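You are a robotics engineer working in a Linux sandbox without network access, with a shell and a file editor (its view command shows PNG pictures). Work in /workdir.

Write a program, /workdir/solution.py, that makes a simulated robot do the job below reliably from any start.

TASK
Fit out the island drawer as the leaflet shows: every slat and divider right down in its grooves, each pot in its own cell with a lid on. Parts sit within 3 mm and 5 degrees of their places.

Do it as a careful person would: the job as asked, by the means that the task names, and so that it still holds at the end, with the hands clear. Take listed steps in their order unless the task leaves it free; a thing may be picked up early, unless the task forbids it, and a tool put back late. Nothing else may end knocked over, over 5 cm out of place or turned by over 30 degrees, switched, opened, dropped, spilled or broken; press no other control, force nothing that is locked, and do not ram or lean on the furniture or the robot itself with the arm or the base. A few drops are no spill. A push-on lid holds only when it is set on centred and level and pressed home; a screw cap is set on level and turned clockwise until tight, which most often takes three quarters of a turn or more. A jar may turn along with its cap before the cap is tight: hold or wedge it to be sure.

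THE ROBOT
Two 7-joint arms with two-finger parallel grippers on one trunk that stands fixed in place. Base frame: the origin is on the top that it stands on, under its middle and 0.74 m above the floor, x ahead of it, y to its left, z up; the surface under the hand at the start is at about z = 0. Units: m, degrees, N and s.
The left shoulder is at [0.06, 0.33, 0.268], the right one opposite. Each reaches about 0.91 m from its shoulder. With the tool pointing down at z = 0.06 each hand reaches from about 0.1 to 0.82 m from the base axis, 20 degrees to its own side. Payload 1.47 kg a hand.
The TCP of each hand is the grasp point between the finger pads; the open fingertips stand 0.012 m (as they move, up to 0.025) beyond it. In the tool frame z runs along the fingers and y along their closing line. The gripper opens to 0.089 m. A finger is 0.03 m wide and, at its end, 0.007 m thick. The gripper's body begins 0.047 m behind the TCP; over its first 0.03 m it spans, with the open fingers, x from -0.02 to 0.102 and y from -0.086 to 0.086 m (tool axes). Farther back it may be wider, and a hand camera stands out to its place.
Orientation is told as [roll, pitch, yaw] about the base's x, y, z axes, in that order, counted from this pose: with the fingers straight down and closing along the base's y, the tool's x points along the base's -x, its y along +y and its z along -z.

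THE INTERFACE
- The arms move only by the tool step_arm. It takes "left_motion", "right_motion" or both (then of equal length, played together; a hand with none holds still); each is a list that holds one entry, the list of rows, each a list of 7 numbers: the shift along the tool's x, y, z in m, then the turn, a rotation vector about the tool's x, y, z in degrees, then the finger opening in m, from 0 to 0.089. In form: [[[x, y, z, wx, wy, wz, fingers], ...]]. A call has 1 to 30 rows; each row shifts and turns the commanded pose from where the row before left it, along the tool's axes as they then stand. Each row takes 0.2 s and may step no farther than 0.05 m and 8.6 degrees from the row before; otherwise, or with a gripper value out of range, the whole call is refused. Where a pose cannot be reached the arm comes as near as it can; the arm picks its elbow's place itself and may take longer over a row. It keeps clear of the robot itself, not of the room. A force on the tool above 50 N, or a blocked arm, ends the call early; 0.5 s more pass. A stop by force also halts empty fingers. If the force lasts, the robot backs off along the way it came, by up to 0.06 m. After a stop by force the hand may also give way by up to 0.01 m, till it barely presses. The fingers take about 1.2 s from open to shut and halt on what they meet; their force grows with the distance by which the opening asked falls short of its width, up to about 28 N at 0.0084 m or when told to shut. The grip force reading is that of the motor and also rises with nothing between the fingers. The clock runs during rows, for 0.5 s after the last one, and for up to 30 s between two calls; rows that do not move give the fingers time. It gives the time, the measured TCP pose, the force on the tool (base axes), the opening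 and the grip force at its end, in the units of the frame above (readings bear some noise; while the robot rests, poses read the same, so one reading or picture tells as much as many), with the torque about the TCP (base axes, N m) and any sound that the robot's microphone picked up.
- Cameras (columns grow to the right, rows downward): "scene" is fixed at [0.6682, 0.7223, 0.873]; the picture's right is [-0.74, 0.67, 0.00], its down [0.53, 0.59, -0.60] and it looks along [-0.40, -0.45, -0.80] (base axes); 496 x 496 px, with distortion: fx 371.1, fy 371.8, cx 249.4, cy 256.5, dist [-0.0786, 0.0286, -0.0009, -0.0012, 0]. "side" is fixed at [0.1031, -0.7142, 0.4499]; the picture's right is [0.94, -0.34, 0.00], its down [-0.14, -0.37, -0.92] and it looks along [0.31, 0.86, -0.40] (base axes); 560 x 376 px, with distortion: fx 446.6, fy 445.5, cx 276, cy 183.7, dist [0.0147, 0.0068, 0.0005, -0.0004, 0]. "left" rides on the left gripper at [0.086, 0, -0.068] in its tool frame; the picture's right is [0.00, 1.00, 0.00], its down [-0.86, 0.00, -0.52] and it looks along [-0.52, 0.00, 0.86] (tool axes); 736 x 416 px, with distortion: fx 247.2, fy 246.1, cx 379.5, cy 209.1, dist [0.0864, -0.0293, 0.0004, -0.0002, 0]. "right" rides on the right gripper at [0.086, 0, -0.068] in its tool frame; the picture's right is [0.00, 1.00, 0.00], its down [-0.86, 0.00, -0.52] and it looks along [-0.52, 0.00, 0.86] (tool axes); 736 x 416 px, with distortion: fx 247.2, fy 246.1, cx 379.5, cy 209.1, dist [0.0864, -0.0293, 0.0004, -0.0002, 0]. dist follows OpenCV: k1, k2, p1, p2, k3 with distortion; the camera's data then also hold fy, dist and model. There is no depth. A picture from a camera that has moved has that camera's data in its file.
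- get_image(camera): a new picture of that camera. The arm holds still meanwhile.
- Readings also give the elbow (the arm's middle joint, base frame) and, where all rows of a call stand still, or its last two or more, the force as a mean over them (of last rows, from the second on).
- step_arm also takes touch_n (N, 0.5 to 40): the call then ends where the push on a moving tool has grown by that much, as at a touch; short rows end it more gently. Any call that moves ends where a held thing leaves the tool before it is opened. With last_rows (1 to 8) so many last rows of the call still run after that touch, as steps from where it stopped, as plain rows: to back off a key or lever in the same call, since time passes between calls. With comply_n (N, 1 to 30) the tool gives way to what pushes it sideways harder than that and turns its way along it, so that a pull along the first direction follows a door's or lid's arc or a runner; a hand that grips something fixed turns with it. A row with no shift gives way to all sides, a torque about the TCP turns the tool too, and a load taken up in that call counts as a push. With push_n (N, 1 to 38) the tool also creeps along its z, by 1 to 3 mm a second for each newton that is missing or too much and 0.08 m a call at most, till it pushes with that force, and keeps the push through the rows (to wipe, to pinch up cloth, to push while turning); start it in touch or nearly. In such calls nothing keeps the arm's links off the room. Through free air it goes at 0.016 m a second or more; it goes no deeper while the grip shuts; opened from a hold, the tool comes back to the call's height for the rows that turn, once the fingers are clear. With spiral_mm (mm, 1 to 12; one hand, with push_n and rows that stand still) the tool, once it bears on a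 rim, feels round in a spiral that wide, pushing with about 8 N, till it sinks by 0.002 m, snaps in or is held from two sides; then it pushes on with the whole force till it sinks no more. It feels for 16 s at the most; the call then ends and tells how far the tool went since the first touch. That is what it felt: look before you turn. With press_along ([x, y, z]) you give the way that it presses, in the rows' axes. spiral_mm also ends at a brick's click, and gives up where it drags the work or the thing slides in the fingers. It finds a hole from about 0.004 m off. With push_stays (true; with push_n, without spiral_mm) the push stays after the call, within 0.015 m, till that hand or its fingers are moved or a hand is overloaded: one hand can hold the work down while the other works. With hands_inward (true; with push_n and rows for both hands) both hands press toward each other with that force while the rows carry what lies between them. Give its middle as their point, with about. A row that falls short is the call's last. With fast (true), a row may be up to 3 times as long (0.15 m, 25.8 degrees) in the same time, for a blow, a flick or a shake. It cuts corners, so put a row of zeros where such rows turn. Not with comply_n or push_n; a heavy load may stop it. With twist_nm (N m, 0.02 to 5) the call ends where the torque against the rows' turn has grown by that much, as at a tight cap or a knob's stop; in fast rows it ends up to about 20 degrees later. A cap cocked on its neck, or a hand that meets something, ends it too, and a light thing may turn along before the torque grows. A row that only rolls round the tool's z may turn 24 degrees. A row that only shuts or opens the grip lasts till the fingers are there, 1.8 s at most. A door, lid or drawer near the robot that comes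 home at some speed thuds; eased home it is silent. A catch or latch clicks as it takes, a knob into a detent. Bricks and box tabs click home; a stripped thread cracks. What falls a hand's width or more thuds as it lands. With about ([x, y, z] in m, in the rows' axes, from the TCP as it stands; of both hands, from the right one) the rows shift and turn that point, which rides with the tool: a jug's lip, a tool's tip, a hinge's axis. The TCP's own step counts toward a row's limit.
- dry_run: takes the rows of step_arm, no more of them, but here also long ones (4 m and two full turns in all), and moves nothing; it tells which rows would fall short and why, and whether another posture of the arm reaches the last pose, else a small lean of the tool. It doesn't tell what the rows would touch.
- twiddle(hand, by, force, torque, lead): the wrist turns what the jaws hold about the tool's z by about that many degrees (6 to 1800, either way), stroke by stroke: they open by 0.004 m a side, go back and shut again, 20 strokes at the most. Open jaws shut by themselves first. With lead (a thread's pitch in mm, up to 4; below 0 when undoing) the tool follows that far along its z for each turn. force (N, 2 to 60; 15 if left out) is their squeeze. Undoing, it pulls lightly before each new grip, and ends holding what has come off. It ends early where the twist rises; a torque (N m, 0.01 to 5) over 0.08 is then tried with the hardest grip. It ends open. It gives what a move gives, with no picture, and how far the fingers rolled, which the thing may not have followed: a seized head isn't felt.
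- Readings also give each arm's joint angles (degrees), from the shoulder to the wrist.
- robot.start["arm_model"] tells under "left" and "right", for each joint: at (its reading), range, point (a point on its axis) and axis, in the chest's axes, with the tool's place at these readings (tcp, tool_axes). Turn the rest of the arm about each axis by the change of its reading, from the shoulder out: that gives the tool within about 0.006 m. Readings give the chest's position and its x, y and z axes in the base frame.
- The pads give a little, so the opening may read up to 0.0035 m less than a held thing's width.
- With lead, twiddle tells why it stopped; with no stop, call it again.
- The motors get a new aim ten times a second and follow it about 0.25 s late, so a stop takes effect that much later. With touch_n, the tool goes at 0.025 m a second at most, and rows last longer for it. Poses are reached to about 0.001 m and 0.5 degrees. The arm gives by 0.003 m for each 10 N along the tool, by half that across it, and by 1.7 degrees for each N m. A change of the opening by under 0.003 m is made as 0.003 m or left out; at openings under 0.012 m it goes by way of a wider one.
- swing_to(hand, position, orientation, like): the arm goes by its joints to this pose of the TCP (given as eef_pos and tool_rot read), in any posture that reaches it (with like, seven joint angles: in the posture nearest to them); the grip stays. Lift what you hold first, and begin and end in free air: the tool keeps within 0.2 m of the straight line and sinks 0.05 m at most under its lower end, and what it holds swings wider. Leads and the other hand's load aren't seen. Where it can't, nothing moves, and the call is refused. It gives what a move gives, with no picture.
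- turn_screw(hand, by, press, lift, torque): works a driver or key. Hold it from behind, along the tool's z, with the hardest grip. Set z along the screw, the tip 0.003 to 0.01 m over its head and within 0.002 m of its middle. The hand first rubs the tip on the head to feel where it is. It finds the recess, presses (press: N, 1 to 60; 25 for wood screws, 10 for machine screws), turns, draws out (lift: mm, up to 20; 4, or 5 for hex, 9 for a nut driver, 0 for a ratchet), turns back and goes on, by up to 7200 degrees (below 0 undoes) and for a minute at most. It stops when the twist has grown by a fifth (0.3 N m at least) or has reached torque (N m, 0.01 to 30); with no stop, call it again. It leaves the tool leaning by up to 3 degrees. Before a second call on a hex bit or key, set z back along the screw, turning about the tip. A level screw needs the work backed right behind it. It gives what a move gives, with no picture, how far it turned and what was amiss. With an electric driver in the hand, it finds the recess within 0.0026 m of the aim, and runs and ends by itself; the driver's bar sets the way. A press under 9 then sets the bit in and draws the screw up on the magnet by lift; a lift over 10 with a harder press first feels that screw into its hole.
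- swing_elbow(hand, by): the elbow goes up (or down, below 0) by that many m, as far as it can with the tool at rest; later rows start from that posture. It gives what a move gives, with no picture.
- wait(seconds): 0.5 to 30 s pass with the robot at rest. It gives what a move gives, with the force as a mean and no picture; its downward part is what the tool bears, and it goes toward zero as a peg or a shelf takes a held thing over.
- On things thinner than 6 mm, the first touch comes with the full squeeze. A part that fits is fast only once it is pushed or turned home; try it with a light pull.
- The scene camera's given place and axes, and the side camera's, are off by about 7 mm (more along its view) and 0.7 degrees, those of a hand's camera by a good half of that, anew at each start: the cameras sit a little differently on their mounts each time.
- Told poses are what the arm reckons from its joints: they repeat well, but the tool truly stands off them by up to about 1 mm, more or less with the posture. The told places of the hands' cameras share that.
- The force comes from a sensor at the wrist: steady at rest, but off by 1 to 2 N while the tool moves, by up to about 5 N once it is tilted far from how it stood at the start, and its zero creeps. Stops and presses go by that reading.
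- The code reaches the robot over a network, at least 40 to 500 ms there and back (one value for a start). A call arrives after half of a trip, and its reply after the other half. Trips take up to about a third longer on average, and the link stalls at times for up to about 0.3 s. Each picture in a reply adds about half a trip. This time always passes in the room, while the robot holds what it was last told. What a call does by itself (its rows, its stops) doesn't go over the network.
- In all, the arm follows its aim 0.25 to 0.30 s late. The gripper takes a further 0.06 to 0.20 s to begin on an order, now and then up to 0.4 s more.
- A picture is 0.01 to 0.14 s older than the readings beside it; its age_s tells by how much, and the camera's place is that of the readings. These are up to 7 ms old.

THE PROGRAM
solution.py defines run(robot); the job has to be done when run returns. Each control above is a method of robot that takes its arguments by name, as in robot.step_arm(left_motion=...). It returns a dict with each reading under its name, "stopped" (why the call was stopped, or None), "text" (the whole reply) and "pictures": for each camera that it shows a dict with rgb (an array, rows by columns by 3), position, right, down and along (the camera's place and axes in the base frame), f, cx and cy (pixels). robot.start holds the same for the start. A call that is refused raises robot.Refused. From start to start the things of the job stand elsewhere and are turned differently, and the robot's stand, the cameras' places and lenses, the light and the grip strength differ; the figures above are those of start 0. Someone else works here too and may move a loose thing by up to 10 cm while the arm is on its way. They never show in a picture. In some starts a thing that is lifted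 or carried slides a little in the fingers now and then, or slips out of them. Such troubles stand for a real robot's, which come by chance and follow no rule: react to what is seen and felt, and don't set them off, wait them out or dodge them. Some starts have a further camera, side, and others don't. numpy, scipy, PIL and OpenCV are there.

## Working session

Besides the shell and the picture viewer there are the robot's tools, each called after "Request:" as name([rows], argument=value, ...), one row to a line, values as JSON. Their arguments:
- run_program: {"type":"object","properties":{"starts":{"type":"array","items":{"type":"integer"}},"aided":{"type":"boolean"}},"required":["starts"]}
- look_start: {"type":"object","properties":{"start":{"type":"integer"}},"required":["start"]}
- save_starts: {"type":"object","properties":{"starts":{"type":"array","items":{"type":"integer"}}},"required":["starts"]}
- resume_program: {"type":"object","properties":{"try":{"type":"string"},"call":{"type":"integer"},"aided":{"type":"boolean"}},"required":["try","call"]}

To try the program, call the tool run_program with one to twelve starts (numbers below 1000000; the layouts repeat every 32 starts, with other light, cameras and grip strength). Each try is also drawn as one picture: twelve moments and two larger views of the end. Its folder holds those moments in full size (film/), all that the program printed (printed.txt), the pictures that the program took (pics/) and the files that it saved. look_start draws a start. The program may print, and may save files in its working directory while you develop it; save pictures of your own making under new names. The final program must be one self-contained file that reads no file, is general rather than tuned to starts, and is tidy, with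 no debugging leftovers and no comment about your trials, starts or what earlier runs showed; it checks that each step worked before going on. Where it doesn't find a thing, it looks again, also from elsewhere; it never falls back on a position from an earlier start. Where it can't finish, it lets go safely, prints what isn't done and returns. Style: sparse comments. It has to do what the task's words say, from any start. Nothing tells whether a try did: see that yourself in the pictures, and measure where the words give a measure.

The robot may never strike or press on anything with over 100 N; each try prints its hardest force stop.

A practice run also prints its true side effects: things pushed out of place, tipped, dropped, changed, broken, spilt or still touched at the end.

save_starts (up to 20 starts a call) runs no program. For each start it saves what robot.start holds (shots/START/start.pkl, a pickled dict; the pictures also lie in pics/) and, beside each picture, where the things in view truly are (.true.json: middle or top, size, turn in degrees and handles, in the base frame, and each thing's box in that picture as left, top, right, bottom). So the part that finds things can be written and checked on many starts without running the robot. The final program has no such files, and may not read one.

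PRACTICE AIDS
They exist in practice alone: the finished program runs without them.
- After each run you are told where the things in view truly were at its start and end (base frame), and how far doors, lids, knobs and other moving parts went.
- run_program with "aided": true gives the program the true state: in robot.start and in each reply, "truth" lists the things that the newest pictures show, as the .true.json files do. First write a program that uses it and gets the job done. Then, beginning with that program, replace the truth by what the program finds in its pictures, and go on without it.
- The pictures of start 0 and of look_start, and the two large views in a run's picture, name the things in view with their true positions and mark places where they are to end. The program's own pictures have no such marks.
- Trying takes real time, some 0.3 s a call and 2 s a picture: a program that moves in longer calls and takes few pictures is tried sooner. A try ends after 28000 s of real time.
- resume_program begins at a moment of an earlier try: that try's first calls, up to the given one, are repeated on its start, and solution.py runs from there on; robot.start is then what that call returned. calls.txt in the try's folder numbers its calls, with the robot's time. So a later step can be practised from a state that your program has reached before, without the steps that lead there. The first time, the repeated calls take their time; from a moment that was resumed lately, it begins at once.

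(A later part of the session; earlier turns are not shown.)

```bash
cd /workdir && cat src/c_find.py && cat ed.py build.py x4.py
```

```text
# ---------------------------------------------------------------- finding things

RANDOM = np.random.default_rng(0)
CELL = 0.004
FLIPS = (np.eye(4), pose(yaw=180), pose(roll=180), pose(pitch=180))
STANDING, LOOSE = spread((20, 20, 5), (0.5, 0.5, 10)), spread(20, 15)


def evidence(body, views, others):
    """How well the pictures bear the body out, from 0 to 1: by its colour and by its edges of each direction."""
    found, sought = np.zeros(3), np.zeros(3)
    inner = apply(body.T, body.shape.filling[::max(1, len(body.shape.filling) // 300) | 1])
    for view in views:
        _, tangents, _, offsets, contrast = view.match(body, others, 2)
        kind = (np.abs(tangents[:, 2 if body.shape.round else 0]) > 0.99).astype(int)
        shown = inner[view.shows(inner, others)]
        found += np.r_[np.bincount(kind, (np.abs(offsets) < 1.1) & (contrast > 0.3), 2),
                       view.coloured(body.colour, shown).sum()]
        sought += np.r_[np.bincount(kind, minlength=2), len(shown)]
    edges = found[:2].sum() / (sought[:2].sum() + 5)
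    share = (found + 10 * edges) / (sought + 10)
    return (edges if body.shape.round else np.sqrt(share[0] * share[1])) * min(1, share[2] / 0.8)


def colour_hull(colour, views, others, low, high):
    """The cells of space that have the colour in most of the views that show them."""
    counts = np.ceil(np.subtract(high, low) / CELL).astype(int)
    cells = (low + CELL * np.indices(counts).reshape(3, -1).T).astype(np.float32)
    hits = np.array([view.coloured(colour, cells) for view in views])
    likely = hits.sum(0) >= min(2, len(views))
    shown = np.array([view.shows(cells[likely], others) for view in views])
    return cells[likely][(hits[:, likely] & shown).sum(0) > 0.6 * (shown.sum(0) + 0.5)]


def attitudes(shape, standing):
    """Orientations to try, so close together that the shape's rim moves by a cell or two."""
    step = np.degrees(CELL / shape.radius)
    if shape.round:
        angles = [(0, pitch, yaw) for pitch in ([0] if standing else range(0, 181, 15))
                  for yaw in np.linspace(0, 360, 1 + int(24 * np.sin(np.radians(pitch))), endpoint=False)]
    elif standing:
        angles = [(0, 0, yaw) for yaw in np.arange(0, 180, step)]
    else:
        steepest = int(np.degrees(np.arcsin(min(1, 0.045 / shape.radius))) / (3 * step))
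        angles = list(itertools.product(range(0, 180, 18), 3 * step * np.arange(-steepest, steepest + 1),
                                        np.arange(0, 180, 2 * step)))
    return Rotation.from_euler("xyz", angles, degrees=True).as_matrix()


def fitting_poses(shape, cells, standing, count=3000):
    """Poses in which the shape lies mostly within the cells."""
    low = cells.min(0) - 2 * shape.radius - CELL
    index = np.round((cells - low) / CELL).astype(int)
    filled = np.zeros(index.max(0) + int(2 * shape.radius / CELL) + 3, np.uint8)
    filled[tuple(index.T)] = 1
    probes = [shape.filling[norm(shape.filling, axis=1).argmin()]]
    for _ in range(40):
        probes.append(shape.filling[norm(shape.filling[:, None] - probes, axis=2).min(1).argmax()])
    probes = np.array([shape.filling[norm(shape.filling - p, axis=1) < 0.012].mean(0) for p in probes])
    turns = attitudes(shape, standing)
    flat, rows = index @ filled.strides, []
    for k, turn in enumerate(turns):
        offsets = np.round((probes[1:] - probes[0]) @ turn.T / CELL).astype(int) @ filled.strides
        alive = RANDOM.integers(len(flat), size=min(2 * len(flat), 8_000_000 // len(turns)))
        for tested, needed in ((8, 3), (40, 22)) if shape.round and standing else ((2, 1), (8, 6), (40, 30)):
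            inside = filled.ravel()[flat[alive] + offsets[:tested, None]].sum(0)
            alive, inside = alive[inside >= needed], inside[inside >= needed]
        rows.append(np.c_[inside, alive, np.full(len(alive), k)])
    inside, cell, turn = np.vstack(rows).astype(int).T
    best = np.argsort(-inside - 4 * RANDOM.random(len(inside)))[:count]
    return turns[turn[best]], cells[cell[best]] - turns[turn[best]] @ probes[0]


def edge_scores(shape, turns, places, views, blur):
    chosen = RANDOM.choice(len(shape.points), 90, replace=False)
    turns, places = turns.astype(np.float32), places.astype(np.float32)
    points, tangents, a, b = (np.float32(v[chosen]) @ turns.transpose(0, 2, 1)
                              for v in (shape.points, shape.tangents, *shape.normals))
    points += places[:, None]
    found = sought = 0
    for view in views:
        pixels, sight = view.project(points), np.float32(view.eye) - points
        run = view.project(points + tangents / 1000) - pixels
        direction = np.round(np.arctan2(run[..., 1], run[..., 0]) * DIRECTIONS / np.pi).astype(int) % DIRECTIONS
        row, column = view.index(pixels)
        facing = (np.einsum("ijk,ijk->ij", a, sight) > 0) | (np.einsum("ijk,ijk->ij", b, sight) > 0)
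        shown = facing & view.clear[row, column]
        found = found + (shown * view.edge_map(blur)[direction, row, column]).sum(1) / 255
        sought = sought + shown.sum(1)
    return found / (sought + 30)


def likeliest_poses(shape, cells, views, standing, count):
    """Separate poses within the cells, each improved by trial on the pictures' edges."""
    turns, places = fitting_poses(shape, cells, standing)
    scores = edge_scores(shape, turns, places, views, 2.5) if len(turns) else np.zeros(1)
    for _ in range(count):
        if scores.max() <= 0:
            return
        near = np.flatnonzero((norm(places - places[scores.argmax()], axis=1) < 0.02) & (scores > 0))
        R, p, merit = turns[near], places[near], scores[near]
        scores[near] = 0
        for size, blur in ((0.003, 2.5), (0.002, 2.5), (0.0012, 1.2)):
            parents = np.resize(np.argsort(-merit)[:10], 150)
            nudge = RANDOM.normal(size=(150, 3)) * size / np.maximum(norm(shape.high * (1 - np.eye(3)), axis=1), 0.02)
            R = R[parents] @ Rotation.from_rotvec(nudge * (Z if standing else 1)).as_matrix()
            p = p[parents] + RANDOM.normal(size=(150, 3)) * size
            merit = edge_scores(shape, R, p, views, blur)
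        T = frame(R[merit.argmax()], p[merit.argmax()])
        scores[shape.distance(apply(inv(T), places)) < 2 * CELL] /= 2
        yield T


def best_way_round(body, views, others):
    """Settles which end and edge of a nearly symmetric thing is which, and where a slat lies along its line."""
    slides = np.zeros(1) if body.shape is DRAWER else np.arange(-0.05, 0.05, 0.001)
    options = []
    for flip in FLIPS[:2 if body.shape is DRAWER else 4]:
        turned, merit = body.at(body.T @ flip), np.zeros(len(slides))
        across = np.abs(body.shape.tangents[:, 0]) < 0.5
        points, tangents = apply(turned.T, body.shape.points[across]), body.shape.tangents[across] @ turned.T[:3, :3].T
        for view in views:
            shown = ~turned.hides(points, view.eye)
            run = view.project(points + tangents / 1000)[shown] - view.project(points)[shown]
            direction = np.round(np.arctan2(run[:, 1], run[:, 0]) * DIRECTIONS / np.pi).astype(int) % DIRECTIONS
            row, column = view.index(view.project(points[shown] + slides[:, None, None] * turned.T[:3, 0]))
            merit += view.edge_map(1.2)[direction, row, column].sum(1)
        turned.T = turned.T @ pose(x=slides[merit.argmax()])
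        fit(turned, views, others, (2, 1.5), spread(2, 0.5))
        options.append(turned)
    body.T = max(options, key=lambda option: evidence(option, views, others)).T


def mouth_mistaken(pot, views, others):
    """Tells whether a pot's mouth is at its other end. It shows by an inner edge if it is up, else by being dark."""
    if abs(pot.T[2, 2]) > 0.6:
        return pot.T[2, 2] < 0 and evidence(pot.at(pot.T @ FLIPS[2]), views, others) > evidence(pot, views, others) - 0.08
    shades = []
    for end in (1, -1):
        points, ratios = apply(pot.T, 0.008 * circle(8) + end * 0.0272 * Z), [0.5]
        for view in views:
            shown = view.shows(points, [pot, *others]) & (end * unit(view.eye - points) @ pot.T[:3, 2] > 0.15)
            face, flank = (view.image[view.index(view.project(p))].sum(1) for p in (points[shown], apply(pot.T, POT.filling)))
            ratios += list(face / np.median(flank))
        shades.append(np.median(ratios))
    return shades[0] > shades[1]


def search(kind, views, others, low, high, standing=True, count=1):
    """Up to so many things of a kind between two corners, each with its evidence, the surest first."""
    cells = colour_hull(kind.colour, views, others, low, high)
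    found = []
    for T in likeliest_poses(kind.shape, cells, views, standing, 2 * count + 2) if len(cells) > 20 else ():
        body = kind.at(T)
        fit(body, views, others, (3, 2, 1.5), STANDING if standing else LOOSE)
        if body.shape in (SLAT, CROSS, DRAWER):
            best_way_round(body, views, others)
        elif body.shape is POT and mouth_mistaken(body, views, others):
            body.T = body.T @ FLIPS[2]
        found.append((evidence(body, views, others), body))
    kept = []
    for merit, body in sorted(found, key=lambda entry: -entry[0]):
        inner = apply(body.T, body.shape.filling)
        if all((other.distance(inner) < -0.001).mean() < 0.05 for other in [*others, *(b for _, b in kept)]):
            kept.append((merit, body))
    return kept


def track(body, views, others, leeway, nudges=((0.003, 0, 0), (-0.003, 0, 0), (0, 0.003, 0), (0, -0.003, 0))):
    """Measures a body whose place is roughly known, and gives the evidence for it."""
    trials = []
    for nudge in ((0, 0, 0), *nudges):
        trial = body.at(shifted(body.T, nudge))
        fit(trial, views, others, (4, 2, 1.5), leeway)
        trials.append((evidence(trial, views, others), trial.T))
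    merit, body.T = max(trials, key=lambda trial: trial[0] + 0.03 * (trial is trials[0]))
    return merit
def sub(f,a,b):
    f='/workdir/src/'+{'a':'a_model','b':'b_view','c':'c_find','d':'d_hand','e':'e_grip','f':'f_job'}[f]+'.py'
    s=open(f).read(); assert s.count(a)==1,(f,s.count(a),a); open(f,'w').write(s.replace(a,b))
def cut(f,a,b,new):
    f='/workdir/src/'+{'a':'a_model','b':'b_view','c':'c_find','d':'d_hand','e':'e_grip','f':'f_job'}[f]+'.py'
    s=open(f).read(); assert s.count(a)==1,(f,s.count(a),a); i=s.index(a); j=s.index(b,i+1) if b else len(s); open(f,'w').write(s[:i]+new+s[j:])
import glob,sys,re
src=''.join(open(f).read() for f in sorted(glob.glob('/workdir/src/*.py')))
a=sys.argv[1:]
if a and a[0]=='final':
    src=''.join(l for l in src.splitlines(True) if not l.rstrip().endswith('#dbg'))
else:
    k=[x for x in a if x.endswith('.pkl')]
    src+=open('/workdir/dbg.py').read()+f"RESUME={('/workdir/'+k[0] if k else None)!r}\n"
    src+=''.join(open(x).read() for x in a if x.endswith('.py'))
compile(src,'solution.py','exec')
open('/workdir/solution.py','w').write(src)
print(len(src.splitlines()),'lines')
_prep = Job.prepare
def _p(job):
    r = np.random.default_rng(int(abs(job.hands[0].T[:3, 3].sum() + job.hands[1].T[:3, 3].sum()) * 1e5) + SEED)
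    DROPS.update({int(k): (r.uniform(0, 1) ** 0.7,) for k in [r.integers(0, 4), *r.choice(range(4, 9), 3, replace=False), *r.choice(range(9, 13), 2, replace=False), *r.choice(range(13, 17), 3, replace=False)]})
    _prep(job)
Job.prepare = _p
SEED = 1
```

```bash
cd /workdir && cat src/d_hand.py src/e_grip.py dbg.py
```

```text
# ---------------------------------------------------------------- the arms

ROW_TIME = 0.2
CRUISE = 0.18
JOINT_ROOM = np.array([5, 5, 5, 3, 5, 5, 15])


class Setback(Exception):
    """A step didn't work."""


class Chain:
    """An arm's joints, to tell what it reaches with its elbow up."""

    def __init__(self, start, side):
        model, chest = start["arm_model"][side], frame(np.transpose(start["chest axes"]), start["chest position"])
        self.zero, self.limits = np.radians(model["at"]), np.array(model["range"])
        self.points, self.axes = apply(chest, model["point"]), unit(model["axis"] @ chest[:3, :3].T)
        self.tool = chest @ frame(np.transpose(model["tool_axes"]), model["tcp"])
        self.shoulder = self.points[0]
        self.limits[3, 0] = 45

    def forward(self, joints):
        turn, shift, points, axes = np.eye(3), np.zeros(3), [], []
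        turns = Rotation.from_rotvec(self.axes * (joints - self.zero)[:, None]).as_matrix()
        for point, axis, own in zip(self.points, self.axes, turns):
            points.append(turn @ point + shift)
            axes.append(turn @ axis)
            turn = turn @ own
            shift = points[-1] - turn @ point
        return frame(turn, shift) @ self.tool, np.array(points), np.array(axes)

    def solve(self, T, margin=1):
        wrist = T[:3, 3] - 0.25 * T[:3, 2] - self.shoulder
        bearing, sense = np.arctan2(wrist[1], wrist[0]), np.sign(self.axes[0, 2])
        roll = (np.arctan2(T[1, 1], T[0, 1]) - np.pi / 2 - bearing) % (2 * np.pi) - np.pi
        joints, free = np.array([sense * bearing, -0.2, 0, 2.3, 0, 0.9, -sense * roll]), [0, 1, 3, 4, 5, 6]
        for _ in range(25):
            reached, points, axes = self.forward(joints)
            error = np.r_[(T - reached)[:3, 3], 0.3 * to_twist(T @ inv(reached))[3:]]
            if norm(error) < 2e-4:
                joints = np.degrees(joints)
                joints[6] = (joints[6] + 180) % 360 - 180
                room = np.minimum(joints - self.limits[:, 0], self.limits[:, 1] - joints)
                return joints if (room >= margin * JOINT_ROOM).all() else None
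            J = np.c_[np.cross(axes, reached[:3, 3] - points), 0.3 * axes].T[:, free]
            step = np.linalg.solve(J.T @ J + 1e-5 * np.eye(6), J.T @ error)
            joints[free] += step * min(1, 0.4 / np.abs(step).max())
        return None


def raised(T, height=CRUISE):
    return shifted(T, max(0, height - T[2, 3]) * Z)


def apart(A, B, lever=0.1):
    twist = to_twist(inv(A) @ B)
    return np.hypot(norm(twist[:3]), lever * norm(twist[3:]))


def viewpoint(target, yaw, distance, slant):
    """The tool's pose for seeing the target, clear of the fingers, from so many degrees off the vertical."""
    T = pose(pitch=20 - slant, yaw=yaw) @ DOWN
    return shifted(T, target - apply(T @ MOUNT, distance * unit(Z - 0.2 * Y)))


def lookout(tool):
    """Where the hand first looks at what it is going to grip."""
    return tool @ pose(z=-0.12) if tool[2, 3] > CRUISE else shifted(tool @ pose(z=-0.05), 0.08 * Z)


class Hand:
    def __init__(self, robot, side):
        self.robot, self.side, self.camera, self.chain = robot, side, Camera(), Chain(robot.start, side)
        self.read(robot.start)
        self.aim, self.opening = self.T, OPEN
        self.load = self.grip = None
        outward = np.sign(self.chain.shoulder[1])
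        self.berth = shifted(pose(0.12, 0.24 * outward, yaw=60 * outward - 180) @ DOWN, self.chain.shoulder)

    def read(self, reply):
        self.T = pose(*reply[f"{self.side}_eef_pos"], *reply[f"{self.side}_tool_rot"]) @ DOWN
        self.wrench = np.r_[reply[f"{self.side}_ft_force"], reply[f"{self.side}_ft_torque"]]
        self.gap, self.wrist = reply[f"{self.side}_finger_gap"], reply[f"{self.side}_joint angles"][6]
        return not reply.get("stopped")

    def order(self, control, **arguments):
        try:
            return self.read(control(**arguments))
        except self.robot.Refused:
            return False

    def stretch(self, point):
        return norm(point[:2] - self.chain.shoulder[:2])

    def reaches(self, *poses):
        """Tells whether the tool can go straight from one of the poses to the other."""
        for T in poses:
            spine = apply(T, [(0, 0, 0), (0, 0, -0.25)])[:, :2]
            if min(norm(spine, axis=1)) < 0.17 or min(norm(spine - self.chain.shoulder[:2] * (1, -1), axis=1)) < 0.22:
                return False
        postures = list(itertools.takewhile(lambda joints: joints is not None, map(self.chain.solve, poses)))
        return len(postures) == len(poses) and np.ptp(postures, axis=0).max() < 120

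    def play(self, path, **options):
        rows = [to_twist(inv(a) @ b) for a, b in zip([self.aim, *path], path)]
        rows = [np.r_[row[:3], np.degrees(row[3:]), self.opening].tolist() for row in rows]
        unhindered = self.order(self.robot.step_arm, **{f"{self.side}_motion": [rows]}, **options)
        arrived = unhindered and apart(self.T, path[-1]) < 0.006
        self.aim = path[-1] if arrived else self.T
        if self.load and not arrived:
            self.rest(1)
        if self.load and self.gap < self.grip.width - 0.0045:
            self.load.T, self.load = self.T @ inv(self.grip.T), None
            raise Setback("it slipped out of the fingers")
        return arrived or unhindered and not options and apart(self.T, path[-1]) < 0.015

    def move(self, *poses, speed=0.12, **options):
        """Leads the tool through the poses, and tells whether it got there without a stop."""
        path = []
        for start, end in zip([self.aim, *poses], poses):
            count = max(1, int(np.ceil(apart(start, end, 0.17) / (speed * ROW_TIME))))
            path += [start @ from_twist(to_twist(inv(start) @ end) * (k + 1) / count) for k in range(count)]
        return all(self.play(path[k:k + 30], **options) for k in range(0, len(path), 30))

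    def go(self, *poses, **options):
        if not self.move(*poses, **options):
            raise Setback("the arm was stopped on its way")

    def rest(self, seconds=0.5):
        self.order(self.robot.wait, seconds=seconds)

    def set_fingers(self, opening):
        self.opening = float(np.clip(opening, 0, OPEN))
        self.play([self.aim] * 3)

    def route(self, start, end, step):
        """The poses that the joints pass on their direct way, kept level and clear of the trunk."""
        ends = self.chain.solve(start, -2), self.chain.solve(end, 0)
        if ends[0] is None or ends[1] is None:
            return [end]
        ends[0][6] += 360 * round((self.wrist - ends[0][6]) / 360)
        count = int(np.ceil((np.abs(ends[1] - ends[0]) * (1, 1, 1, 1, 1, 1, 0.5)).max() / step))
        poses = []
        for share in np.arange(1, count) / max(count, 1):
            T = self.chain.forward(np.radians(ends[0] + share * (ends[1] - ends[0])))[0]
            T[2, 3] = start[2, 3] + share * (end - start)[2, 3]
            x, y, _ = apply(T, -0.25 * Z)
            poses.append(shifted(T, max(0, np.sqrt(max(0, 0.19**2 - y**2)) - abs(x)) * X))
        return [*poses, end]

    def swing(self, T):
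        joints = self.chain.solve(T, 0)
        angles = Rotation.from_matrix((T @ DOWN)[:3, :3]).as_euler("xyz", degrees=True)
        arrived = joints is not None and self.order(self.robot.swing_to, hand=self.side, position=T[:3, 3].tolist(),
                                                    orientation=angles.tolist(), like=joints.tolist())
        self.aim = T if arrived else self.T
        return arrived

    def travel(self, T):
        """Takes the hand to a pose by its joints, over everything on the bench."""
        if self.T[2, 3] < CRUISE - 0.045 and not self.move(raised(self.aim)):
            self.order(self.robot.swing_elbow, hand=self.side, by=0.15)
            if not self.move(raised(self.aim)) and self.T[2, 3] < CRUISE - 0.045 and not self.swing(raised(self.aim)):
                raise Setback("the hand can't be lifted")
        above = T if T[2, 3] > CRUISE - 0.04 else raised(T)
        if not self.swing(above) and not [self.swing(via) for via in self.route(self.aim, above, 35)][-1]:
            raise Setback("the arm found no way there")
        if above is not T:
            self.go(T)

    def look(self):
        self.rest()
        return View(self.robot.get_image(camera=self.side)["pictures"][self.side], self.camera, self.gap)


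# ---------------------------------------------------------------- grips and feeding in

# T is the tool's pose in the part's frame, width what the fingers close on, room how far each stands off before,
# and skew by how many degrees their closing turns the part.
Grip = namedtuple("Grip", "T width room cost skew", defaults=[0])


def grips_at(tips, width, cost):
    T = tips @ DOWN @ pose(z=-fingertip(width))
    return [Grip(T, width, min(0.007, (OPEN - width) / 2), cost), Grip(T, width, 0.0035, cost + 1.5)]


@cache
def top_grips(shape):
    """The grips with which a part can be put in."""
    top, grips = shape.high[2], []
    if shape.round:
        width, depths = (0.054, (0.013, 0.01, 0.0065)) if shape is POT else (0.015, (0.0115,))
        for yaw, depth in itertools.product(range(0, 360, 15), depths):
            grips += grips_at(pose(z=top - depth, yaw=yaw), width, (depths[0] - depth) * 200)
        return grips
    offsets, depths = ((0, -0.014, 0.014), (0.019, 0.01)) if shape is DIVIDER else (np.arange(-3, 4) * 0.02, (0.025, 0.014))
    for x, yaw, pitch, depth in itertools.product(offsets, (0, 180), (0, -12, 12, -24, 24), depths):
        cost = 8 * abs(x) / shape.high[0] + abs(pitch) / 10 + (depths[0] - depth) * 300
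        grips += grips_at(pose(x, 0, top - depth, pitch=pitch, yaw=yaw), 2 * shape.high[1], cost)
    return grips


@cache
def all_grips(shape):
    """Grips from every side, down to those that only catch a corner, for a part that has fallen or is hemmed in."""
    lines = [pose(roll=90), *(pose(yaw=yaw) for yaw in range(0, 180, 15 if shape.round else 90))]
    grips = list(top_grips(shape))
    for piece, line, pitch in itertools.product([LID, KNOB] if shape is LID else [shape], lines, range(0, 360, 15)):
        side = line @ pose(pitch=pitch)
        x, y, z = apply(inv(side), piece.outline(100 * line[:3, 0])[0]).T
        width, middle, whole = np.ptp(y), (y.min() + y.max()) / 2, apply(inv(side), shape.points)
        faces = y > y.max() - 0.0005, y < y.min() + 0.0005
        for offset in np.arange(-8, 9) * (shape.radius + 0.008) / 8 if width < 0.08 else ():
            top = min(z[face & (np.abs(x - offset) < 0.01)].max(initial=-1) for face in faces)
            along, across = np.abs(whole[:, :2] - (offset, middle)).T
            lowest = max(whole[(along < 0.016) & (across > width / 2 + 0.001), 2].max(initial=-1),
                         whole[along < 0.115, 2].max(initial=-0.5) - 0.058)
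            for depth, yaw in itertools.product((0.019, 0.0105, 0.0048), (0, 180)):
                cost = 5 - 150 * depth + 3 * abs(offset) / shape.radius + 3 * (shape.round and line is lines[0])
                if top - depth > lowest:
                    grips += grips_at(side @ pose(offset, middle, top - depth, yaw=yaw), width, cost)
    return grips + [grip._replace(cost=grip.cost + 2.5, skew=skew)
                    for grip in grips if shape is DIVIDER and grip.room > 0.006 for skew in (-10, 10)]


def from_top(grip):
    return grip.T[2, 2] < -0.85


def likenesses(shape):
    """The turns about its upright that leave a shape as it was."""
    return [pose(yaw=yaw) for yaw in range(0, 360, 90 if shape.round else 360 if shape is SLAT else 180)]


def stance(body):
    """The body's pose with its top up where that is a matter of choice, and level if it is nearly so."""
    T = body.T @ FLIPS[2] if body.shape is DIVIDER and body.T[2, 2] < 0 else body.T
    if tilt(T) < 4 and abs(T[2, 0]) * body.shape.high[0] < 0.002:
        return pose(*T[:3, 3], yaw=0 if body.shape.round else heading(T))
    if body.shape.round:
        return pose(*T[:3, 3], pitch=tilt(T), yaw=np.degrees(np.arctan2(T[1, 2], T[0, 2])))
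    return T


@cache
def gripper_points(gap):
    return np.vstack([lattice(low, high, 0.006 if high[2] > -0.01 else 0.02) for low, high in gripper_boxes(gap)])


def gripper(tool, gap):
    return Body("gripper", Shape(gripper_boxes(gap), step=0.02), None, tool)


def clearance(tool, gap, bodies):
    points = apply(tool, gripper_points(round(gap, 4)))
    points = points[points[:, 2] < tool[2, 3] + 0.13]
    near = [body for body in bodies if norm((body.T - tool)[:3, 3]) < body.shape.radius + 0.2]
    return min(np.min(gaps, initial=0.01) for gaps in [points[:, 2] + 0.001, *(body.distance(points, 0.01) for body in near)])


class Feed:
    """Lowers a held part to its seat, working it about where it catches."""

    def __init__(self, hand, goal, hold):
        self.hand, self.goal, self.hold, self.shape = hand, goal, hold, hand.load.shape
        self.unloaded, self.aside = hand.wrench, 0

    @property
    def left(self):
        return (self.hand.T - self.goal @ self.hold)[2, 3]

    def bearing(self):
        """How hard the part is held up, and at which end, from -1 to 1."""
        wrench = self.hand.wrench - self.unloaded
        up, lopsided = wrench[2], -wrench[3:] @ self.goal[:3, 1] / self.shape.high[0]
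        up = max(0.4 * up + 0.6 * abs(lopsided), up - 0.7) if self.shape in (SLAT, CROSS) else up - 0.7
        return up, np.clip(lopsided / max(up, 1), -1, 1)

    def hover(self, height):
        self.hand.go(shifted(self.goal @ self.hold, height * Z), speed=0.04)

    def lower(self, height, force, speed=0.006):
        """Goes down, yielding to a push from the side or else making up for the arm's own drift."""
        aside = (self.hand.wrench - self.unloaded)[:3] * (1, 1, 0)
        if norm(aside) > 1.5 and not self.shape.round:
            now = self.hand.T @ inv(self.hold)
            self.goal = shifted(self.goal, (now - self.goal)[:3, 3] * (1, 1, 0) + 0.0001 * aside + 0.0002 * unit(aside))
        drift = (self.goal @ self.hold - self.hand.T)[:3, 3] * (0.7, 0.7, 0)
        free = self.hand.move(shifted(self.hand.aim, drift + (height - self.left) * Z), speed=speed, touch_n=force)
        self.tell("lower", round(height * 1e3), int(free))  #dbg
        return free

    def work(self, count):
        """Wags the caught end and leaves it a little aside, drawing it inward or, if it isn't known, to and fro."""
        (up, end), centre = self.bearing(), self.hand.aim @ inv(self.hold)
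        share, size = np.linspace(0, 1, 30)[1:], 0.001 + 0.0005 * count
        known = self.shape is not DIVIDER and abs(end) > 0.5
        along = np.minimum(0.003 * share, 0.0008) if known else size * np.sin(2 * np.pi * share)
        aside = (-1) ** count * RANDOM.uniform(0.0003, 0.0008) * known
        across = min(1.2 * size, 0.0018) * np.sin(6 * np.pi * share) + (aside - self.aside) * share
        sink, turn = max(0.0005, 0.0018 - 0.0003 * up - known) * share, np.degrees(across * end / max(self.shape.high[0], 0.08))
        steps = [pose(-np.copysign(1, end) * x, y, yaw=yaw) for x, y, yaw in zip(along, across, turn)]
        path = [shifted(centre @ step @ self.hold, -z * Z) for step, z in zip(steps, sink)]
        self.hand.play([*path, path[-1]])
        self.goal, self.aside = self.goal @ steps[-1], aside
        self.tell("work", size)  #dbg

    def bar(self):
        """Goes by small steps till both ends are in their grooves: a caught end soon turns the bar in the fingers."""
        self.hover(min(self.left, RIM - FLOOR + 0.007))
        self.lower(min(self.left, RIM - FLOOR + 0.001), 5)
        catches, clear = 0, 1
        while clear < 8:
            if clear < 3 or self.left > SLAT_TOP - FLOOR - 0.003:
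                free = self.lower(self.left - (0.003 if clear else 0.0015), 5)
            else:
                free = self.lower(-0.004, 5 + 2 * catches, 0.012)
            if self.left < 0.0018:
                return True
            clear += 1
            if not free or self.bearing()[0] > 0.6:
                if catches == 4:
                    break
                self.work(catches)
                catches, clear = catches + 1, 0
        return False

    def pot(self, lowest):
        self.hover(min(self.left, RIM - FLOOR + 0.018))
        for height, speed in ((0.014, 0.015), (lowest + 0.005, 0.008), (lowest, 0.006)):
            if self.left > height and not self.lower(height, 3, speed):
                break
        return self.left < 0.015

    def lid(self):
        """Tries round about till the plug goes into the mouth and the flange bears."""
        centre = self.goal
        for offset in (np.zeros(3), *0.0015 * circle(5)):
            self.goal = shifted(centre, offset)
            self.hover(min(self.left + 0.003, 0.018))
            self.lower(min(self.left, 0.01), 2.5)
            if self.lower(-0.006, 2.5, 0.005):
                return False
            if self.left < 0.0035:
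                return True
        return False
    def tell(self, *a): note("  ", *a, show(inv(self.goal) @ self.hand.T @ inv(self.hold))[[0, 1, 2, 5]], self.hand.wrench - self.unloaded, np.array(self.bearing()))  #dbg

# ---- debugging harness (not part of the final program)
import pickle, time, traceback, copy, sys, os, io
np.set_printoptions(suppress=True, precision=2, linewidth=200)
STATE = dict(calls=0, clock=0, t0=time.time(), n=0, truth=None, pics=0)
def show(T): return np.round(np.r_[T[:3,3]*1e3, Rotation.from_matrix(T[:3,:3]).as_euler('xyz', degrees=True)], 2)
def fmt(x):
    if isinstance(x, np.ndarray): return '[' + ' '.join(f'{v:.2f}'.rstrip('0').rstrip('.') if abs(v) < 10 else f'{v:.1f}' for v in x.ravel()) + ']'
    if isinstance(x, float): return f'{x:.4g}'
    return str(x)
def note(*a):
    with open('log.txt', 'a') as f: print(f"{STATE['calls']}", *map(fmt, a), file=f)
SHAPES = dict(DRAWER=DRAWER, CROSS=CROSS, SLAT=SLAT, DIVIDER=DIVIDER, POT=POT, LID=LID)
def _make(name): return object.__new__(globals()[name])
class Pk(pickle.Pickler):
    def persistent_id(s, o):
        if isinstance(o, Shape): return [k for k, v in SHAPES.items() if v is o][0]
        if isinstance(o, Spy): return 'robot'
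        if o is _make: return 'make'
        if o is _tuple: return 'tuple'
    def reducer_override(s, o):
        if type(o).__name__ in ('Grip', 'Plan'): return _tuple, (type(o).__name__, tuple(o))
        if type(o).__name__ in ('Job', 'Hand', 'Chain', 'Camera', 'View', 'Body', 'Place', 'Plan', 'Scene', 'Feed', 'Grasp'):
            d = dict(o.__dict__)
            if isinstance(o, View):
                for k in ('image', 'maps', 'clear'): d.pop(k, None)
                d['rgb'] = None
            return _make, (type(o).__name__,), d
        return NotImplemented
def load(path, robot=None):
    made = []
    def make(name): made.append(_make(name)); return made[-1]
    class U(pickle.Unpickler):
        def persistent_load(s, k): return robot if k == 'robot' else make if k == 'make' else _tuple if k == 'tuple' else SHAPES[k]
    r = U(open(path, 'rb')).load()
    import glob, json
    for v in made:
        if isinstance(v, View):
            for f in glob.glob(os.path.dirname(path) + '/pics/*.json') + sorted(glob.glob(os.path.dirname(os.path.dirname(path)) + '/*_' + os.path.basename(os.path.dirname(path)).split('_')[1] + '/pics/*.json'))[::-1]:
                j = json.load(open(f))
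                if (j.get('position'), j.get('age_s')) == v.tag: break
            else: raise KeyError(v.tag)
            v.rgb = cv2.imread(f[:-4] + 'png')[:, :, ::-1].copy(); v.develop()
    for j in made:
        if isinstance(j, Job) and not hasattr(j, 'nudges'): j.nudges = Counter()
        if isinstance(j, Job) and not hasattr(j, 'seated'):
            j.turn, j.handled, j.seated = 0, None, {}
            for pl in j.layout:
                for p in j.parts:
                    if p.name == pl.name and p.T is not None and norm((p.T - j.drawer.T @ pl.T)[:3, 3]) < .006: j.seated[pl] = p; p.T = p.T if p.shape.round else j.drawer.T @ pl.T
    return r
def truth(b):
    if not STATE['truth'] or b.T is None: return ''
    key = b.name.split()[0]
    c = [t for t in STATE['truth'] if key in t['name'] and 'centre' in t]
    if not c: return ''
    t = min(c, key=lambda t: norm(t['centre'] - b.T[:3, 3]))
    return 'true' + fmt(np.round((t['centre'] - b.T[:3, 3]) * 1e3, 1)) + (f" tilt{t['tilt']}" if t.get('tilt') else '')
def _tuple(name, v): return globals()[name](*v)
def keep(tag, **d):
    Pk(open(f"k{STATE['calls']:04d}_{tag}.pkl", 'wb')).dump(d)
def checkpoint(job, index):
    keep(f'cp{index}', job=job)
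    note('-- checkpoint', index, 'clock', STATE['clock'], 'real', int(time.time() - STATE['t0']), 'cpu', int(time.process_time()))
_vi = View.__init__
def _view_init(s, *a):
    _vi(s, *a); s.tag = ([float(x) for x in a[0]['position']], a[0].get('age_s'))
View.__init__ = _view_init
class Spy:
    def __init__(s, r): s.r = r; s.start = r.start; s.Refused = r.Refused
    def __getattr__(s, name):
        def call(**k):
            STATE['calls'] += 1
            try: o = getattr(s.r, name)(**k)
            except s.r.Refused as e:
                note('REFUSED', name, str(e)[:200]); raise
            STATE['clock'] = o.get('clock', STATE['clock'])
            if name == 'get_image' and 'truth' in o: STATE['truth'] = o['truth']
            with open('raw.txt', 'a') as f: print('###', STATE['calls'], name, {a: (np.round(np.sum(b[0], 0)[:6], 4).tolist(), len(b[0]), b[0][-1][6]) if 'motion' in a else b for a, b in k.items()}, '\n', o.get('text'), file=f)
            if o.get('stopped') and 'as much as was asked' not in o['stopped']: note('STOP', o['stopped'][:160])
            snd = [l for l in (o.get('text') or '').split('\n') if 'sound' in l.lower() or 'heard' in l.lower()]
            if snd: note('SOUND', snd)
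            return o
        return call
_run = run
def run(robot):
    robot = Spy(robot)
    try:
        if RESUME:
            STATE['calls'] = int(os.path.basename(RESUME)[1:5])
            job = load(RESUME, robot)['job']
            (experiment if 'experiment' in globals() else Job.do)(job); job.finish()
        else: _run(robot)
    except Exception:
        note('CRASH', traceback.format_exc())
    note('END clock', STATE['clock'], 'real', int(time.time() - STATE['t0']), 'cpu', int(time.process_time()))

DROPS = {}
_carry = Job.carry
def _dropping_carry(job, hand, goal):
    k = job.layout.index(job.vacant()[0]) if job.vacant() else -1
    spec = DROPS.pop(k, None)
    if spec is None: return _carry(job, hand, goal)
    part = hand.load
    if len(spec) == 1:
        go = hand.go
        def cutgo(*poses, **o):
            if len(poses) == 1: return go(*poses, **o)
            path = []
            for a, b in zip([hand.aim, *poses], poses):
                n = max(1, int(np.ceil(apart(a, b, 0.17) / 0.024)))
                path += [a @ from_twist(to_twist(inv(a) @ b) * (q + 1) / n) for q in range(n)]
            i = max(1, int(spec[0] * (len(path) - 2)))
            for q in range(0, i, 30): hand.play(path[q:min(q + 30, i)])
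            hand.opening = hand.grip.width + 0.008
            hand.play(path[i:i + 3])
            note('TEST DROP', k, show(hand.T @ inv(hand.grip.T)))
            hand.set_fingers(0)
        hand.go = cutgo
        try: _carry(job, hand, goal)
        finally: del hand.go
        return _carry(job, hand, goal)
    else:
        x, y, z, roll, pitch = spec
        _carry(job, hand, frame(part.T[:3, :3], (x, y, z)))
        hand.go(hand.aim @ pose(roll=roll, pitch=pitch))
    part.T, hand.load = hand.T @ inv(hand.grip.T), None
    hand.set_fingers(hand.grip.width + 0.02)
    note('TEST DROP', k, show(part.T))
    raise Setback('test drop')
Job.carry = _dropping_carry
```

```bash
cd /workdir && sed -n 1,330p src/f_job.py
```

```text
# ---------------------------------------------------------------- what is where

SURE = 0.6
VIEW_PLAY = spread(0.7, 0.15)
QUARTERS = np.array([0, 90, 180, -90])
LOOKOUTS = ((0.36, -0.1), (0.35, 0.55), (0.35, 0.25), (0.3, -0.3), (0.52, -0.1), (0.3, 0.75), (0.5, 0.55), (0.22, 0.05))


class Scene:
    def __init__(self, robot):
        self.hands = [Hand(robot, side) for side in ("left", "right")]
        self.drawer = Body("drawer", DRAWER, "pale")
        self.layout = [Body("cross slat", CROSS, "oak", pose(CROSS_X, 0, FLOOR + 0.021, yaw=90))]
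        self.layout += [Body("grooved slat", SLAT, "oak", pose(0, k * PITCH, FLOOR + 0.021)) for k in (-1, 0, 1)]
        self.layout += [Body("divider", DIVIDER, "walnut", pose(DIVIDER_XS[groove], column_y(column), FLOOR + 0.02, yaw=90))
                        for column, groove in DIVIDER_PLAN]
        self.layout += [Body(f"{colour} pot", POT, colour, pose(CELL_X, column_y(column), FLOOR + 0.027))
                        for column, colour in enumerate(POT_PLAN)]
        self.layout += [Body("lid", LID, "oak", shifted(pot.T, 0.033 * Z)) for pot in self.layout[-len(POT_PLAN):]]
        self.parts = [place.at(None) for place in self.layout]
        self.seated = {}
        self.overviews = []
        self.turn = 0

    def others(self, *parts):
        return [body for body in (self.drawer, *self.parts) if body.T is not None and body not in parts]

    def loose(self):
        return [part for part in self.parts if part not in self.seated.values()]

    def vacant(self):
        return [place for place in self.layout if place not in self.seated]

    def over_drawer(self, points, margin=0.0):
        return (np.abs(apply(inv(self.drawer.T), points)[..., :2]) < DRAWER.high[:2] + margin).all(-1)

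    def clear_for(self, hand):
        for other in self.hands:
            if other is not hand and apart(other.T, other.berth) > 0.02:
                other.travel(other.berth)

    def look_round(self, hand, target, yaws, distance, slant, count=4):
        self.clear_for(hand)
        views = []
        for yaw in yaws:
            options = (viewpoint(target, yaw + turn, distance, slant + lean)
                       for lean in (0, -15, 15) for turn in (0, 20, -20))
            T = next((T for T in options if hand.reaches(T, raised(T))), None)
            if T is not None and len(views) < count:
                try:
                    hand.travel(T)
                except Setback:
                    continue
                if hand.opening < OPEN and not hand.load:
                    hand.set_fingers(OPEN)
                views.append(hand.look())
        return views

    def anchor(self, views):
        """Corrects the views' places by the drawer that they show."""
        fit(self.drawer.at(self.drawer.T), views, self.others(self.drawer), (4, 3, 2, 1.5), spread(1e-3, 1e-4), VIEW_PLAY)

    def find_drawer(self):
        for x, y in itertools.product((0.35, 0.5), (0.2, 0.4, 0, -0.2)):
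            views = self.look_round(self.hands[y < 0.1], np.array([x, y, 0]), (90, -90), 0.45, 0, 1)
            for merit, body in search(self.drawer, views, [], (x - 0.3, y - 0.35, 0.04), (x + 0.35, y + 0.35, 0.06)):
                if merit > 0.7:
                    self.drawer.T = pose(*body.T[:2, 3], yaw=heading(body.T))
                    return
        raise Setback("the drawer is nowhere to be seen")

    def calibrate(self, hand):
        centre = self.drawer.T[:3, 3]
        views = self.look_round(hand, centre, (90, 180, -90, 0), 0.25, 28)
        for aside, yaw in zip((0.2 * Y, 0.12 * X, -0.22 * Y, -0.06 * X), QUARTERS):
            views += self.look_round(hand, centre + aside, [yaw], 0.32, 0)
        drawer = self.drawer.at(self.drawer.T)
        fit(drawer, views, [], (10, 8, 5, 3, 2, 1.5, 1.5), spread((10, 10, 0.005), (0.001, 0.001, 2)),
            spread(0.1, 0.02), spread(4, 0.5))
        floor = apply(drawer.T, lattice((-0.08, -0.1, FLOOR), (0.08, 0.1, FLOOR), 0.01))
        shades = np.vstack([view.image[view.index(view.project(floor[view.shows(floor, [])]))] for view in views])
        hand.camera.gain = hand.camera.gain * FLOOR_GREY / np.median(shades, axis=0)
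        hand.camera.calibrated = True
        for view in views:
            view.develop()
        note("cal", hand.side, len(views), show(drawer.T), show(hand.camera.fix), evidence(drawer, views, []))  #dbg
        if hand is self.hands[0]:
            self.drawer.T = pose(*drawer.T[:2, 3], yaw=heading(drawer.T))

    def review(self, views, target, radius):
        """Measures the loose parts round the target again, and forgets those that aren't there."""
        if self.over_drawer(target, 0.03):
            self.anchor(views)
        for part in self.others(self.drawer, *self.seated.values()):
            inner, others = apply(part.T, part.shape.filling[::7]), self.others(part)
            good = [view for view in views if view.shows(inner, others).mean() > 0.3]
            if part.distance([target], 1)[0] < radius and len(good) > 1:
                part.T = stance(part)
                merit = track(part, good, others, spread(2, 1))
                note("  review", part.name, round(merit, 2), show(part.T), truth(part)) if merit < 0.7 else 0  #dbg
                if merit < SURE:
                    part.T = None

    def handiest(self, point):
        return min(self.hands, key=lambda hand: abs(hand.stretch(point) - 0.4))

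    def survey(self, target, distance=0.35):
        """Looks at a spot from all sides and searches it for the parts whose places aren't known."""
        target = np.array([*target[:2], 0.02])
        views = self.look_round(self.handiest(target), target, QUARTERS + self.turn, distance, 18)
        keep("survey", views=views, job=self, target=target, distance=distance)  #dbg
        if len(views) > 1:
            self.take_in(views, target, 0.85 * distance)
            self.overviews = self.overviews[:8] + views

    def take_in(self, views, target, radius):
        self.review(views, target, 0.6 * radius)
        names = dict.fromkeys(part.name for part in sorted(self.parts, key=lambda part: -part.shape.radius))
        for (standing, top, needed), name in itertools.product(((True, 0.1, SURE + 0.15), (False, 0.13, SURE + 0.05)), names):
            missing = [part for part in self.parts if part.name == name and part.T is None]
            corners = (*(target[:2] - radius), 0), (*(target[:2] + radius), top)
            found = search(missing[0], views, self.others(), *corners, standing, len(missing)) if missing else []
            for part, (merit, body) in zip(missing, found):
                note("found" if merit > needed else "  junk", name, standing, round(merit, 2), show(body.T), truth(body))  #dbg
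                if merit > needed:
                    part.T = body.T

    def hunt(self, wanted):
        for spot in LOOKOUTS:
            if any(part.T is None for part in wanted):
                self.survey(spot)

    def unseen(self, points):
        """The share of the points that are off the drawer and where no picture has shown free air."""
        free = self.over_drawer(points, 0.03)
        for view in self.overviews:
            free |= view.coloured("bench", points)
        return 1 - free.mean()

    def blindness(self, tool, gap):
        """How far the gripper's underside, and its fingertips if they come down to the bench, go into the unseen."""
        underside = apply(tool, lattice((-0.04, -0.05, -0.047), (0.115, 0.05, -0.047), 0.02))
        tips = apply(tool, lattice((-0.017, -gap / 2 - 0.008, fingertip(gap)), (0.017, gap / 2 + 0.008, fingertip(gap)), 1))
        return self.unseen(underside) + (3 * self.unseen(tips) if tips[:, 2].min() < 0.011 else 0)

    def free_spots(self, part, attitude):
        """Poses for the part on bare bench, the nearest to the drawer first, and last on the drawer's inner side wall."""
        low, step, counts = np.array([0.15, -0.45, 0]), 0.005, (110, 260, 1)
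        cells = low + step * np.indices(counts).reshape(3, -1).T
        bare = np.any([view.coloured("bench", cells) for view in self.overviews], axis=0)
        for body in self.others(part):
            bare &= body.distance(cells + 0.01 * Z) > 0.01
        bare = cv2.medianBlur(np.pad(bare.reshape(counts[:2]), 40).astype(np.uint8), 5)
        room = step * cv2.distanceTransform(bare, cv2.DIST_L2, 3)
        centre = self.drawer.T[:3, 3]
        spots = [spot for spot in lattice(cells[0], cells[-1], 0.025) if self.handiest(centre).stretch(spot) < 0.66]
        for spot, yaw in itertools.product(sorted(spots, key=lambda spot: norm(spot - centre)), QUARTERS):
            T = pose(*spot, yaw=yaw) @ attitude
            points = apply(T, part.shape.points[::9])
            if room[tuple(np.round((points - low)[:, :2] / step + 40).astype(int).T)].min() > 0.03:
                yield shifted(T, -points[:, 2].min() * Z)
        for yaw in (0, 180) if part.shape in (SLAT, CROSS) and tilt(attitude) < 1 else ():
            yield self.drawer.T @ pose(0, -np.sign(centre[1]) * (INSIDE[1] + WALL / 2), RIM + part.shape.high[2], yaw=yaw)

    def sits(self, part, place, views):
        """Measures a part that should be in its place, forgets it if it isn't there, and tells whether it is home."""
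        shape, goal = part.shape, self.drawer.T @ place.T
        part.T = goal
        if shape.round:
            merit = track(part, views, self.others(part), spread(3, 3) if shape is LID else spread((3, 3, 0.5), 0.3))
        else:
            merit = track(part, views, self.others(part), spread((0.3, 0.2, 2), (0.2, 1, 0.2)),
                          np.outer((0.003, 0.007, 0.014, 0.021), Z))
        off = inv(goal) @ part.T
        raised_by = off[2, 3] + abs(off[2, 0]) * shape.high[0]
        centred = norm(off[:2, 3]) < (0.0018 if shape is POT else 0.0024 if shape is LID else 0.004)
        home = merit > SURE - 0.1 and centred and raised_by < 0.0027 and tilt(off) < 4
        note(" sits", self.layout.index(place), home, round(merit, 2), show(off), truth(part))  #dbg
        if home:
            part.T = shifted(goal, (part.T - goal)[:3, 3] * (1, 1, 0) * shape.round)
        elif merit < SURE + 0.15:
            part.T = None
        return home

    def confirm(self, hand, part, place):
        """Looks closely at a part in its place, from more sides if in doubt."""
        self.seated.pop(place, None)
        target, views = (self.drawer.T @ place.T)[:3, 3], []
        for yaw in (heading(hand.T @ DOWN), heading(hand.T @ DOWN) + 180):
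            views += self.look_round(hand, target, QUARTERS + yaw, 0.21, 20, 2)
            keep("placed", views=views, job=self, part=part, place=place)  #dbg
            if len(views) > 1:
                part.T = self.drawer.T @ place.T
                self.anchor(views)
                if self.sits(part, place, views):
                    self.seated[place] = part
                    return
        if part.T is None:
            self.survey(target, 0.28)

    def inspect(self):
        """Checks again all that was put in, a closed pot by its lid, and tells whether the drawer is complete."""
        centre = self.drawer.T[:3, 3]
        hand = self.handiest(centre)
        views = self.look_round(hand, centre, QUARTERS, 0.27, 18)
        keep("inspect", views=views, job=self)  #dbg
        if views:
            self.anchor(views)
        for place, part in list(self.seated.items()):
            closed = any(lid.shape is LID and lid is not place and norm((lid.T - place.T)[:2, 3]) < 0.01 for lid in self.seated)
            if not closed and not (views and self.sits(part, place, views)):
                self.confirm(hand, part, place)
        return not self.vacant()


# ---------------------------------------------------------------- the job

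Plan = namedtuple("Plan", "hand part grip goal")
MEETING = (0.37, 0, 0.24)
TRIES = 12


class Job(Scene):
    def __init__(self, robot):
        super().__init__(robot)
        self.botched = []
        self.nudges = Counter()
        self.handled = None

    def wariness(self, tool):
        """A cost that grows with each earlier failure of the fingers in about this pose."""
        return sum(3 * np.exp(-norm((tool - T)[:3, 3]) / 0.03 - 2 * norm(np.cross(tool[:3, 1], T[:3, 1]))) for T in self.botched)

    def ways_to_take(self, part, stand, grips, extra):
        for grip in grips:
            tool, gap = stand @ grip.T @ pose(yaw=grip.skew), grip.width + 2 * grip.room
            if (tool[2, 2] < -0.6 or extra) and self.wariness(tool) < 3.5:
                free = clearance(tool, gap, [*self.others(part), *extra])
                if free > (0.006 if extra else 0):
                    risk = 0 if extra else 4 * self.blindness(tool, gap) + 8 * (1 + tool[2, 2]) + max(0, 0.005 - free) * 600
                    yield grip.cost + self.wariness(tool) + risk, grip

    def plans(self, stands, goals, grips, hands, extra=()):
        """Ways to take one of the parts from where it stands to one of the goals, the best first."""
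        queue = []
        for part, stand in stands.items():
            for (cost, grip), goal, hand in itertools.product(self.ways_to_take(part, stand, grips, extra), goals or [stand], hands):
                stretch = max(hand.stretch(T[:3, 3]) for T in (stand, goal))
                cost += 2 * stretch + 20 * max(0, stretch - 0.62) + 0.02 * norm(to_twist(inv(stand) @ goal)[3:])
                heapq.heappush(queue, (cost, len(queue), False, Plan(hand, part, grip, goal)))
        while queue:
            cost, order, checked, plan = heapq.heappop(queue)
            take, put = stands[plan.part] @ plan.grip.T, plan.goal @ plan.grip.T
            perch = self.perch(plan.hand, plan.part.shape, plan.goal) @ plan.grip.T if goals else put
            if checked:
                yield plan
            elif plan.hand.reaches(put, raised(put), perch) and plan.hand.reaches(take, lookout(take)):
                short = self.shortfall(put, plan.grip, plan.part) if goals else 0
                if short < (0.008 if plan.part.shape is POT else 0.001):
                    heapq.heappush(queue, (cost + 100 * short, order, True, plan))

    def shortfall(self, tool, grip, part):
        """How far above this pose the fingers have to stay so as to open freely."""
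        heights = np.arange(0, 0.01, 0.001)
        return next((z for z in heights if clearance(shifted(tool, z * Z), grip.width + 0.008, self.others(part)) > 0.001), 0.01)

    def take(self, hand, part, grip, extra=()):
        """Comes down on the part in two steps, measuring it at each, and grips it."""
        self.handled, views, others = part, [], [*self.others(part), *extra]
        origin = part.T  #dbg
        leeway = spread(3, 2) if tilt(part.T) > 0.1 else spread((1, 1, 0.3), (0.05, 0.05, 1))
        leeway[5] *= 0.001 if part.shape.round else 1
        for near in (False, True):
            above = part.T @ grip.T @ pose(z=-0.05)
            hand.go(above) if near else hand.travel(lookout(part.T @ grip.T))
            if hand.opening < OPEN:
                hand.set_fingers(OPEN)
            views.append(hand.look())
            for pads in (holder.T @ pose(z=0.018) for holder in extra if not near):
                swung = [part.at(pads @ pose(pitch=pitch) @ inv(pads) @ part.T) for pitch in range(-12, 13, 3)]
                part.T = max(swung, key=lambda body: track(body, views, others, leeway)).T
            track(part, views, others, leeway)
            merit = evidence(part, views[-1:], others)
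            note(" hover", round(merit, 2), show(inv(origin) @ part.T), truth(part))  #dbg
            if merit < SURE - 0.1:
                keep("moved", views=views, job=self, part=part)  #dbg
                raise Setback("it isn't where it was")
        hand.set_fingers(grip.width + 2 * grip.room)
        tool = part.T @ grip.T @ pose(yaw=grip.skew)
        above = tool @ pose(z=-0.045)
        self.botched.append(tool)
        if not hand.move(above, tool, touch_n=4, speed=0.025) and apart(hand.T, tool) > 0.003:
            hand.move(above, speed=0.05)
            raise Setback("the fingers met something")
        hand.set_fingers(0)
        off = to_twist(inv(tool) @ hand.T)
        note(" grip", hand.gap, off[:3] * 1e3)  #dbg
        if not -0.0035 < hand.gap - grip.width < 0.002:
            hand.set_fingers(max(hand.gap, grip.width) + 2 * grip.room)
            hand.move(above, speed=0.05)
            raise Setback("the fingers missed it")
        self.botched.pop()
        hand.load, hand.grip = part, grip._replace(T=grip.T @ pose(off[0], 0, off[2]))

    def carry(self, hand, goal):
        """Brings the load over the goal, no higher than it takes to clear everything."""
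        part, start, end = hand.load, hand.aim, goal @ hand.grip.T
        hanging = max(T[2, 3] - apply(T @ inv(hand.grip.T), part.shape.corners)[:, 2].min() for T in (start, end))
        tallest = max(apply(body.T, body.shape.points)[:, 2].max() for body in self.others(part))
        height = max(tallest + hanging + 0.028, start[2, 3], end[2, 3])
        stops = start, end = raised(start, height), raised(end, height)
        hand.go(start, speed=0.05)
        if part.shape in (SLAT, CROSS):
            outward = [(T[:3, 3] - hand.chain.shoulder) * (1, 1, 0) for T in stops]
            stops = [shifted(T, np.clip(norm(v), 0.28, 0.38) * unit(v) - v) for T, v in zip(stops, outward)]
        hand.go(stops[0], *hand.route(*stops, 10), end)

    def release(self, hand, back=0.04):
        hand.load.T, hand.load = hand.T @ inv(hand.grip.T), None
        hand.set_fingers(hand.grip.width + 0.008)
        hand.move(hand.aim @ pose(z=-back), speed=0.05)

    def perch(self, hand, shape, goal):
        """The pose of a bar standing on a wall or slat that runs its way, beside its goal."""
        T = inv(self.drawer.T) @ goal
        if shape is SLAT:
            T[1, 3] = (INSIDE[1] + WALL / 2) * (1 if T[1, 3] > -0.01 and hand.side == "left" else -1)
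        elif not shape.round:
```

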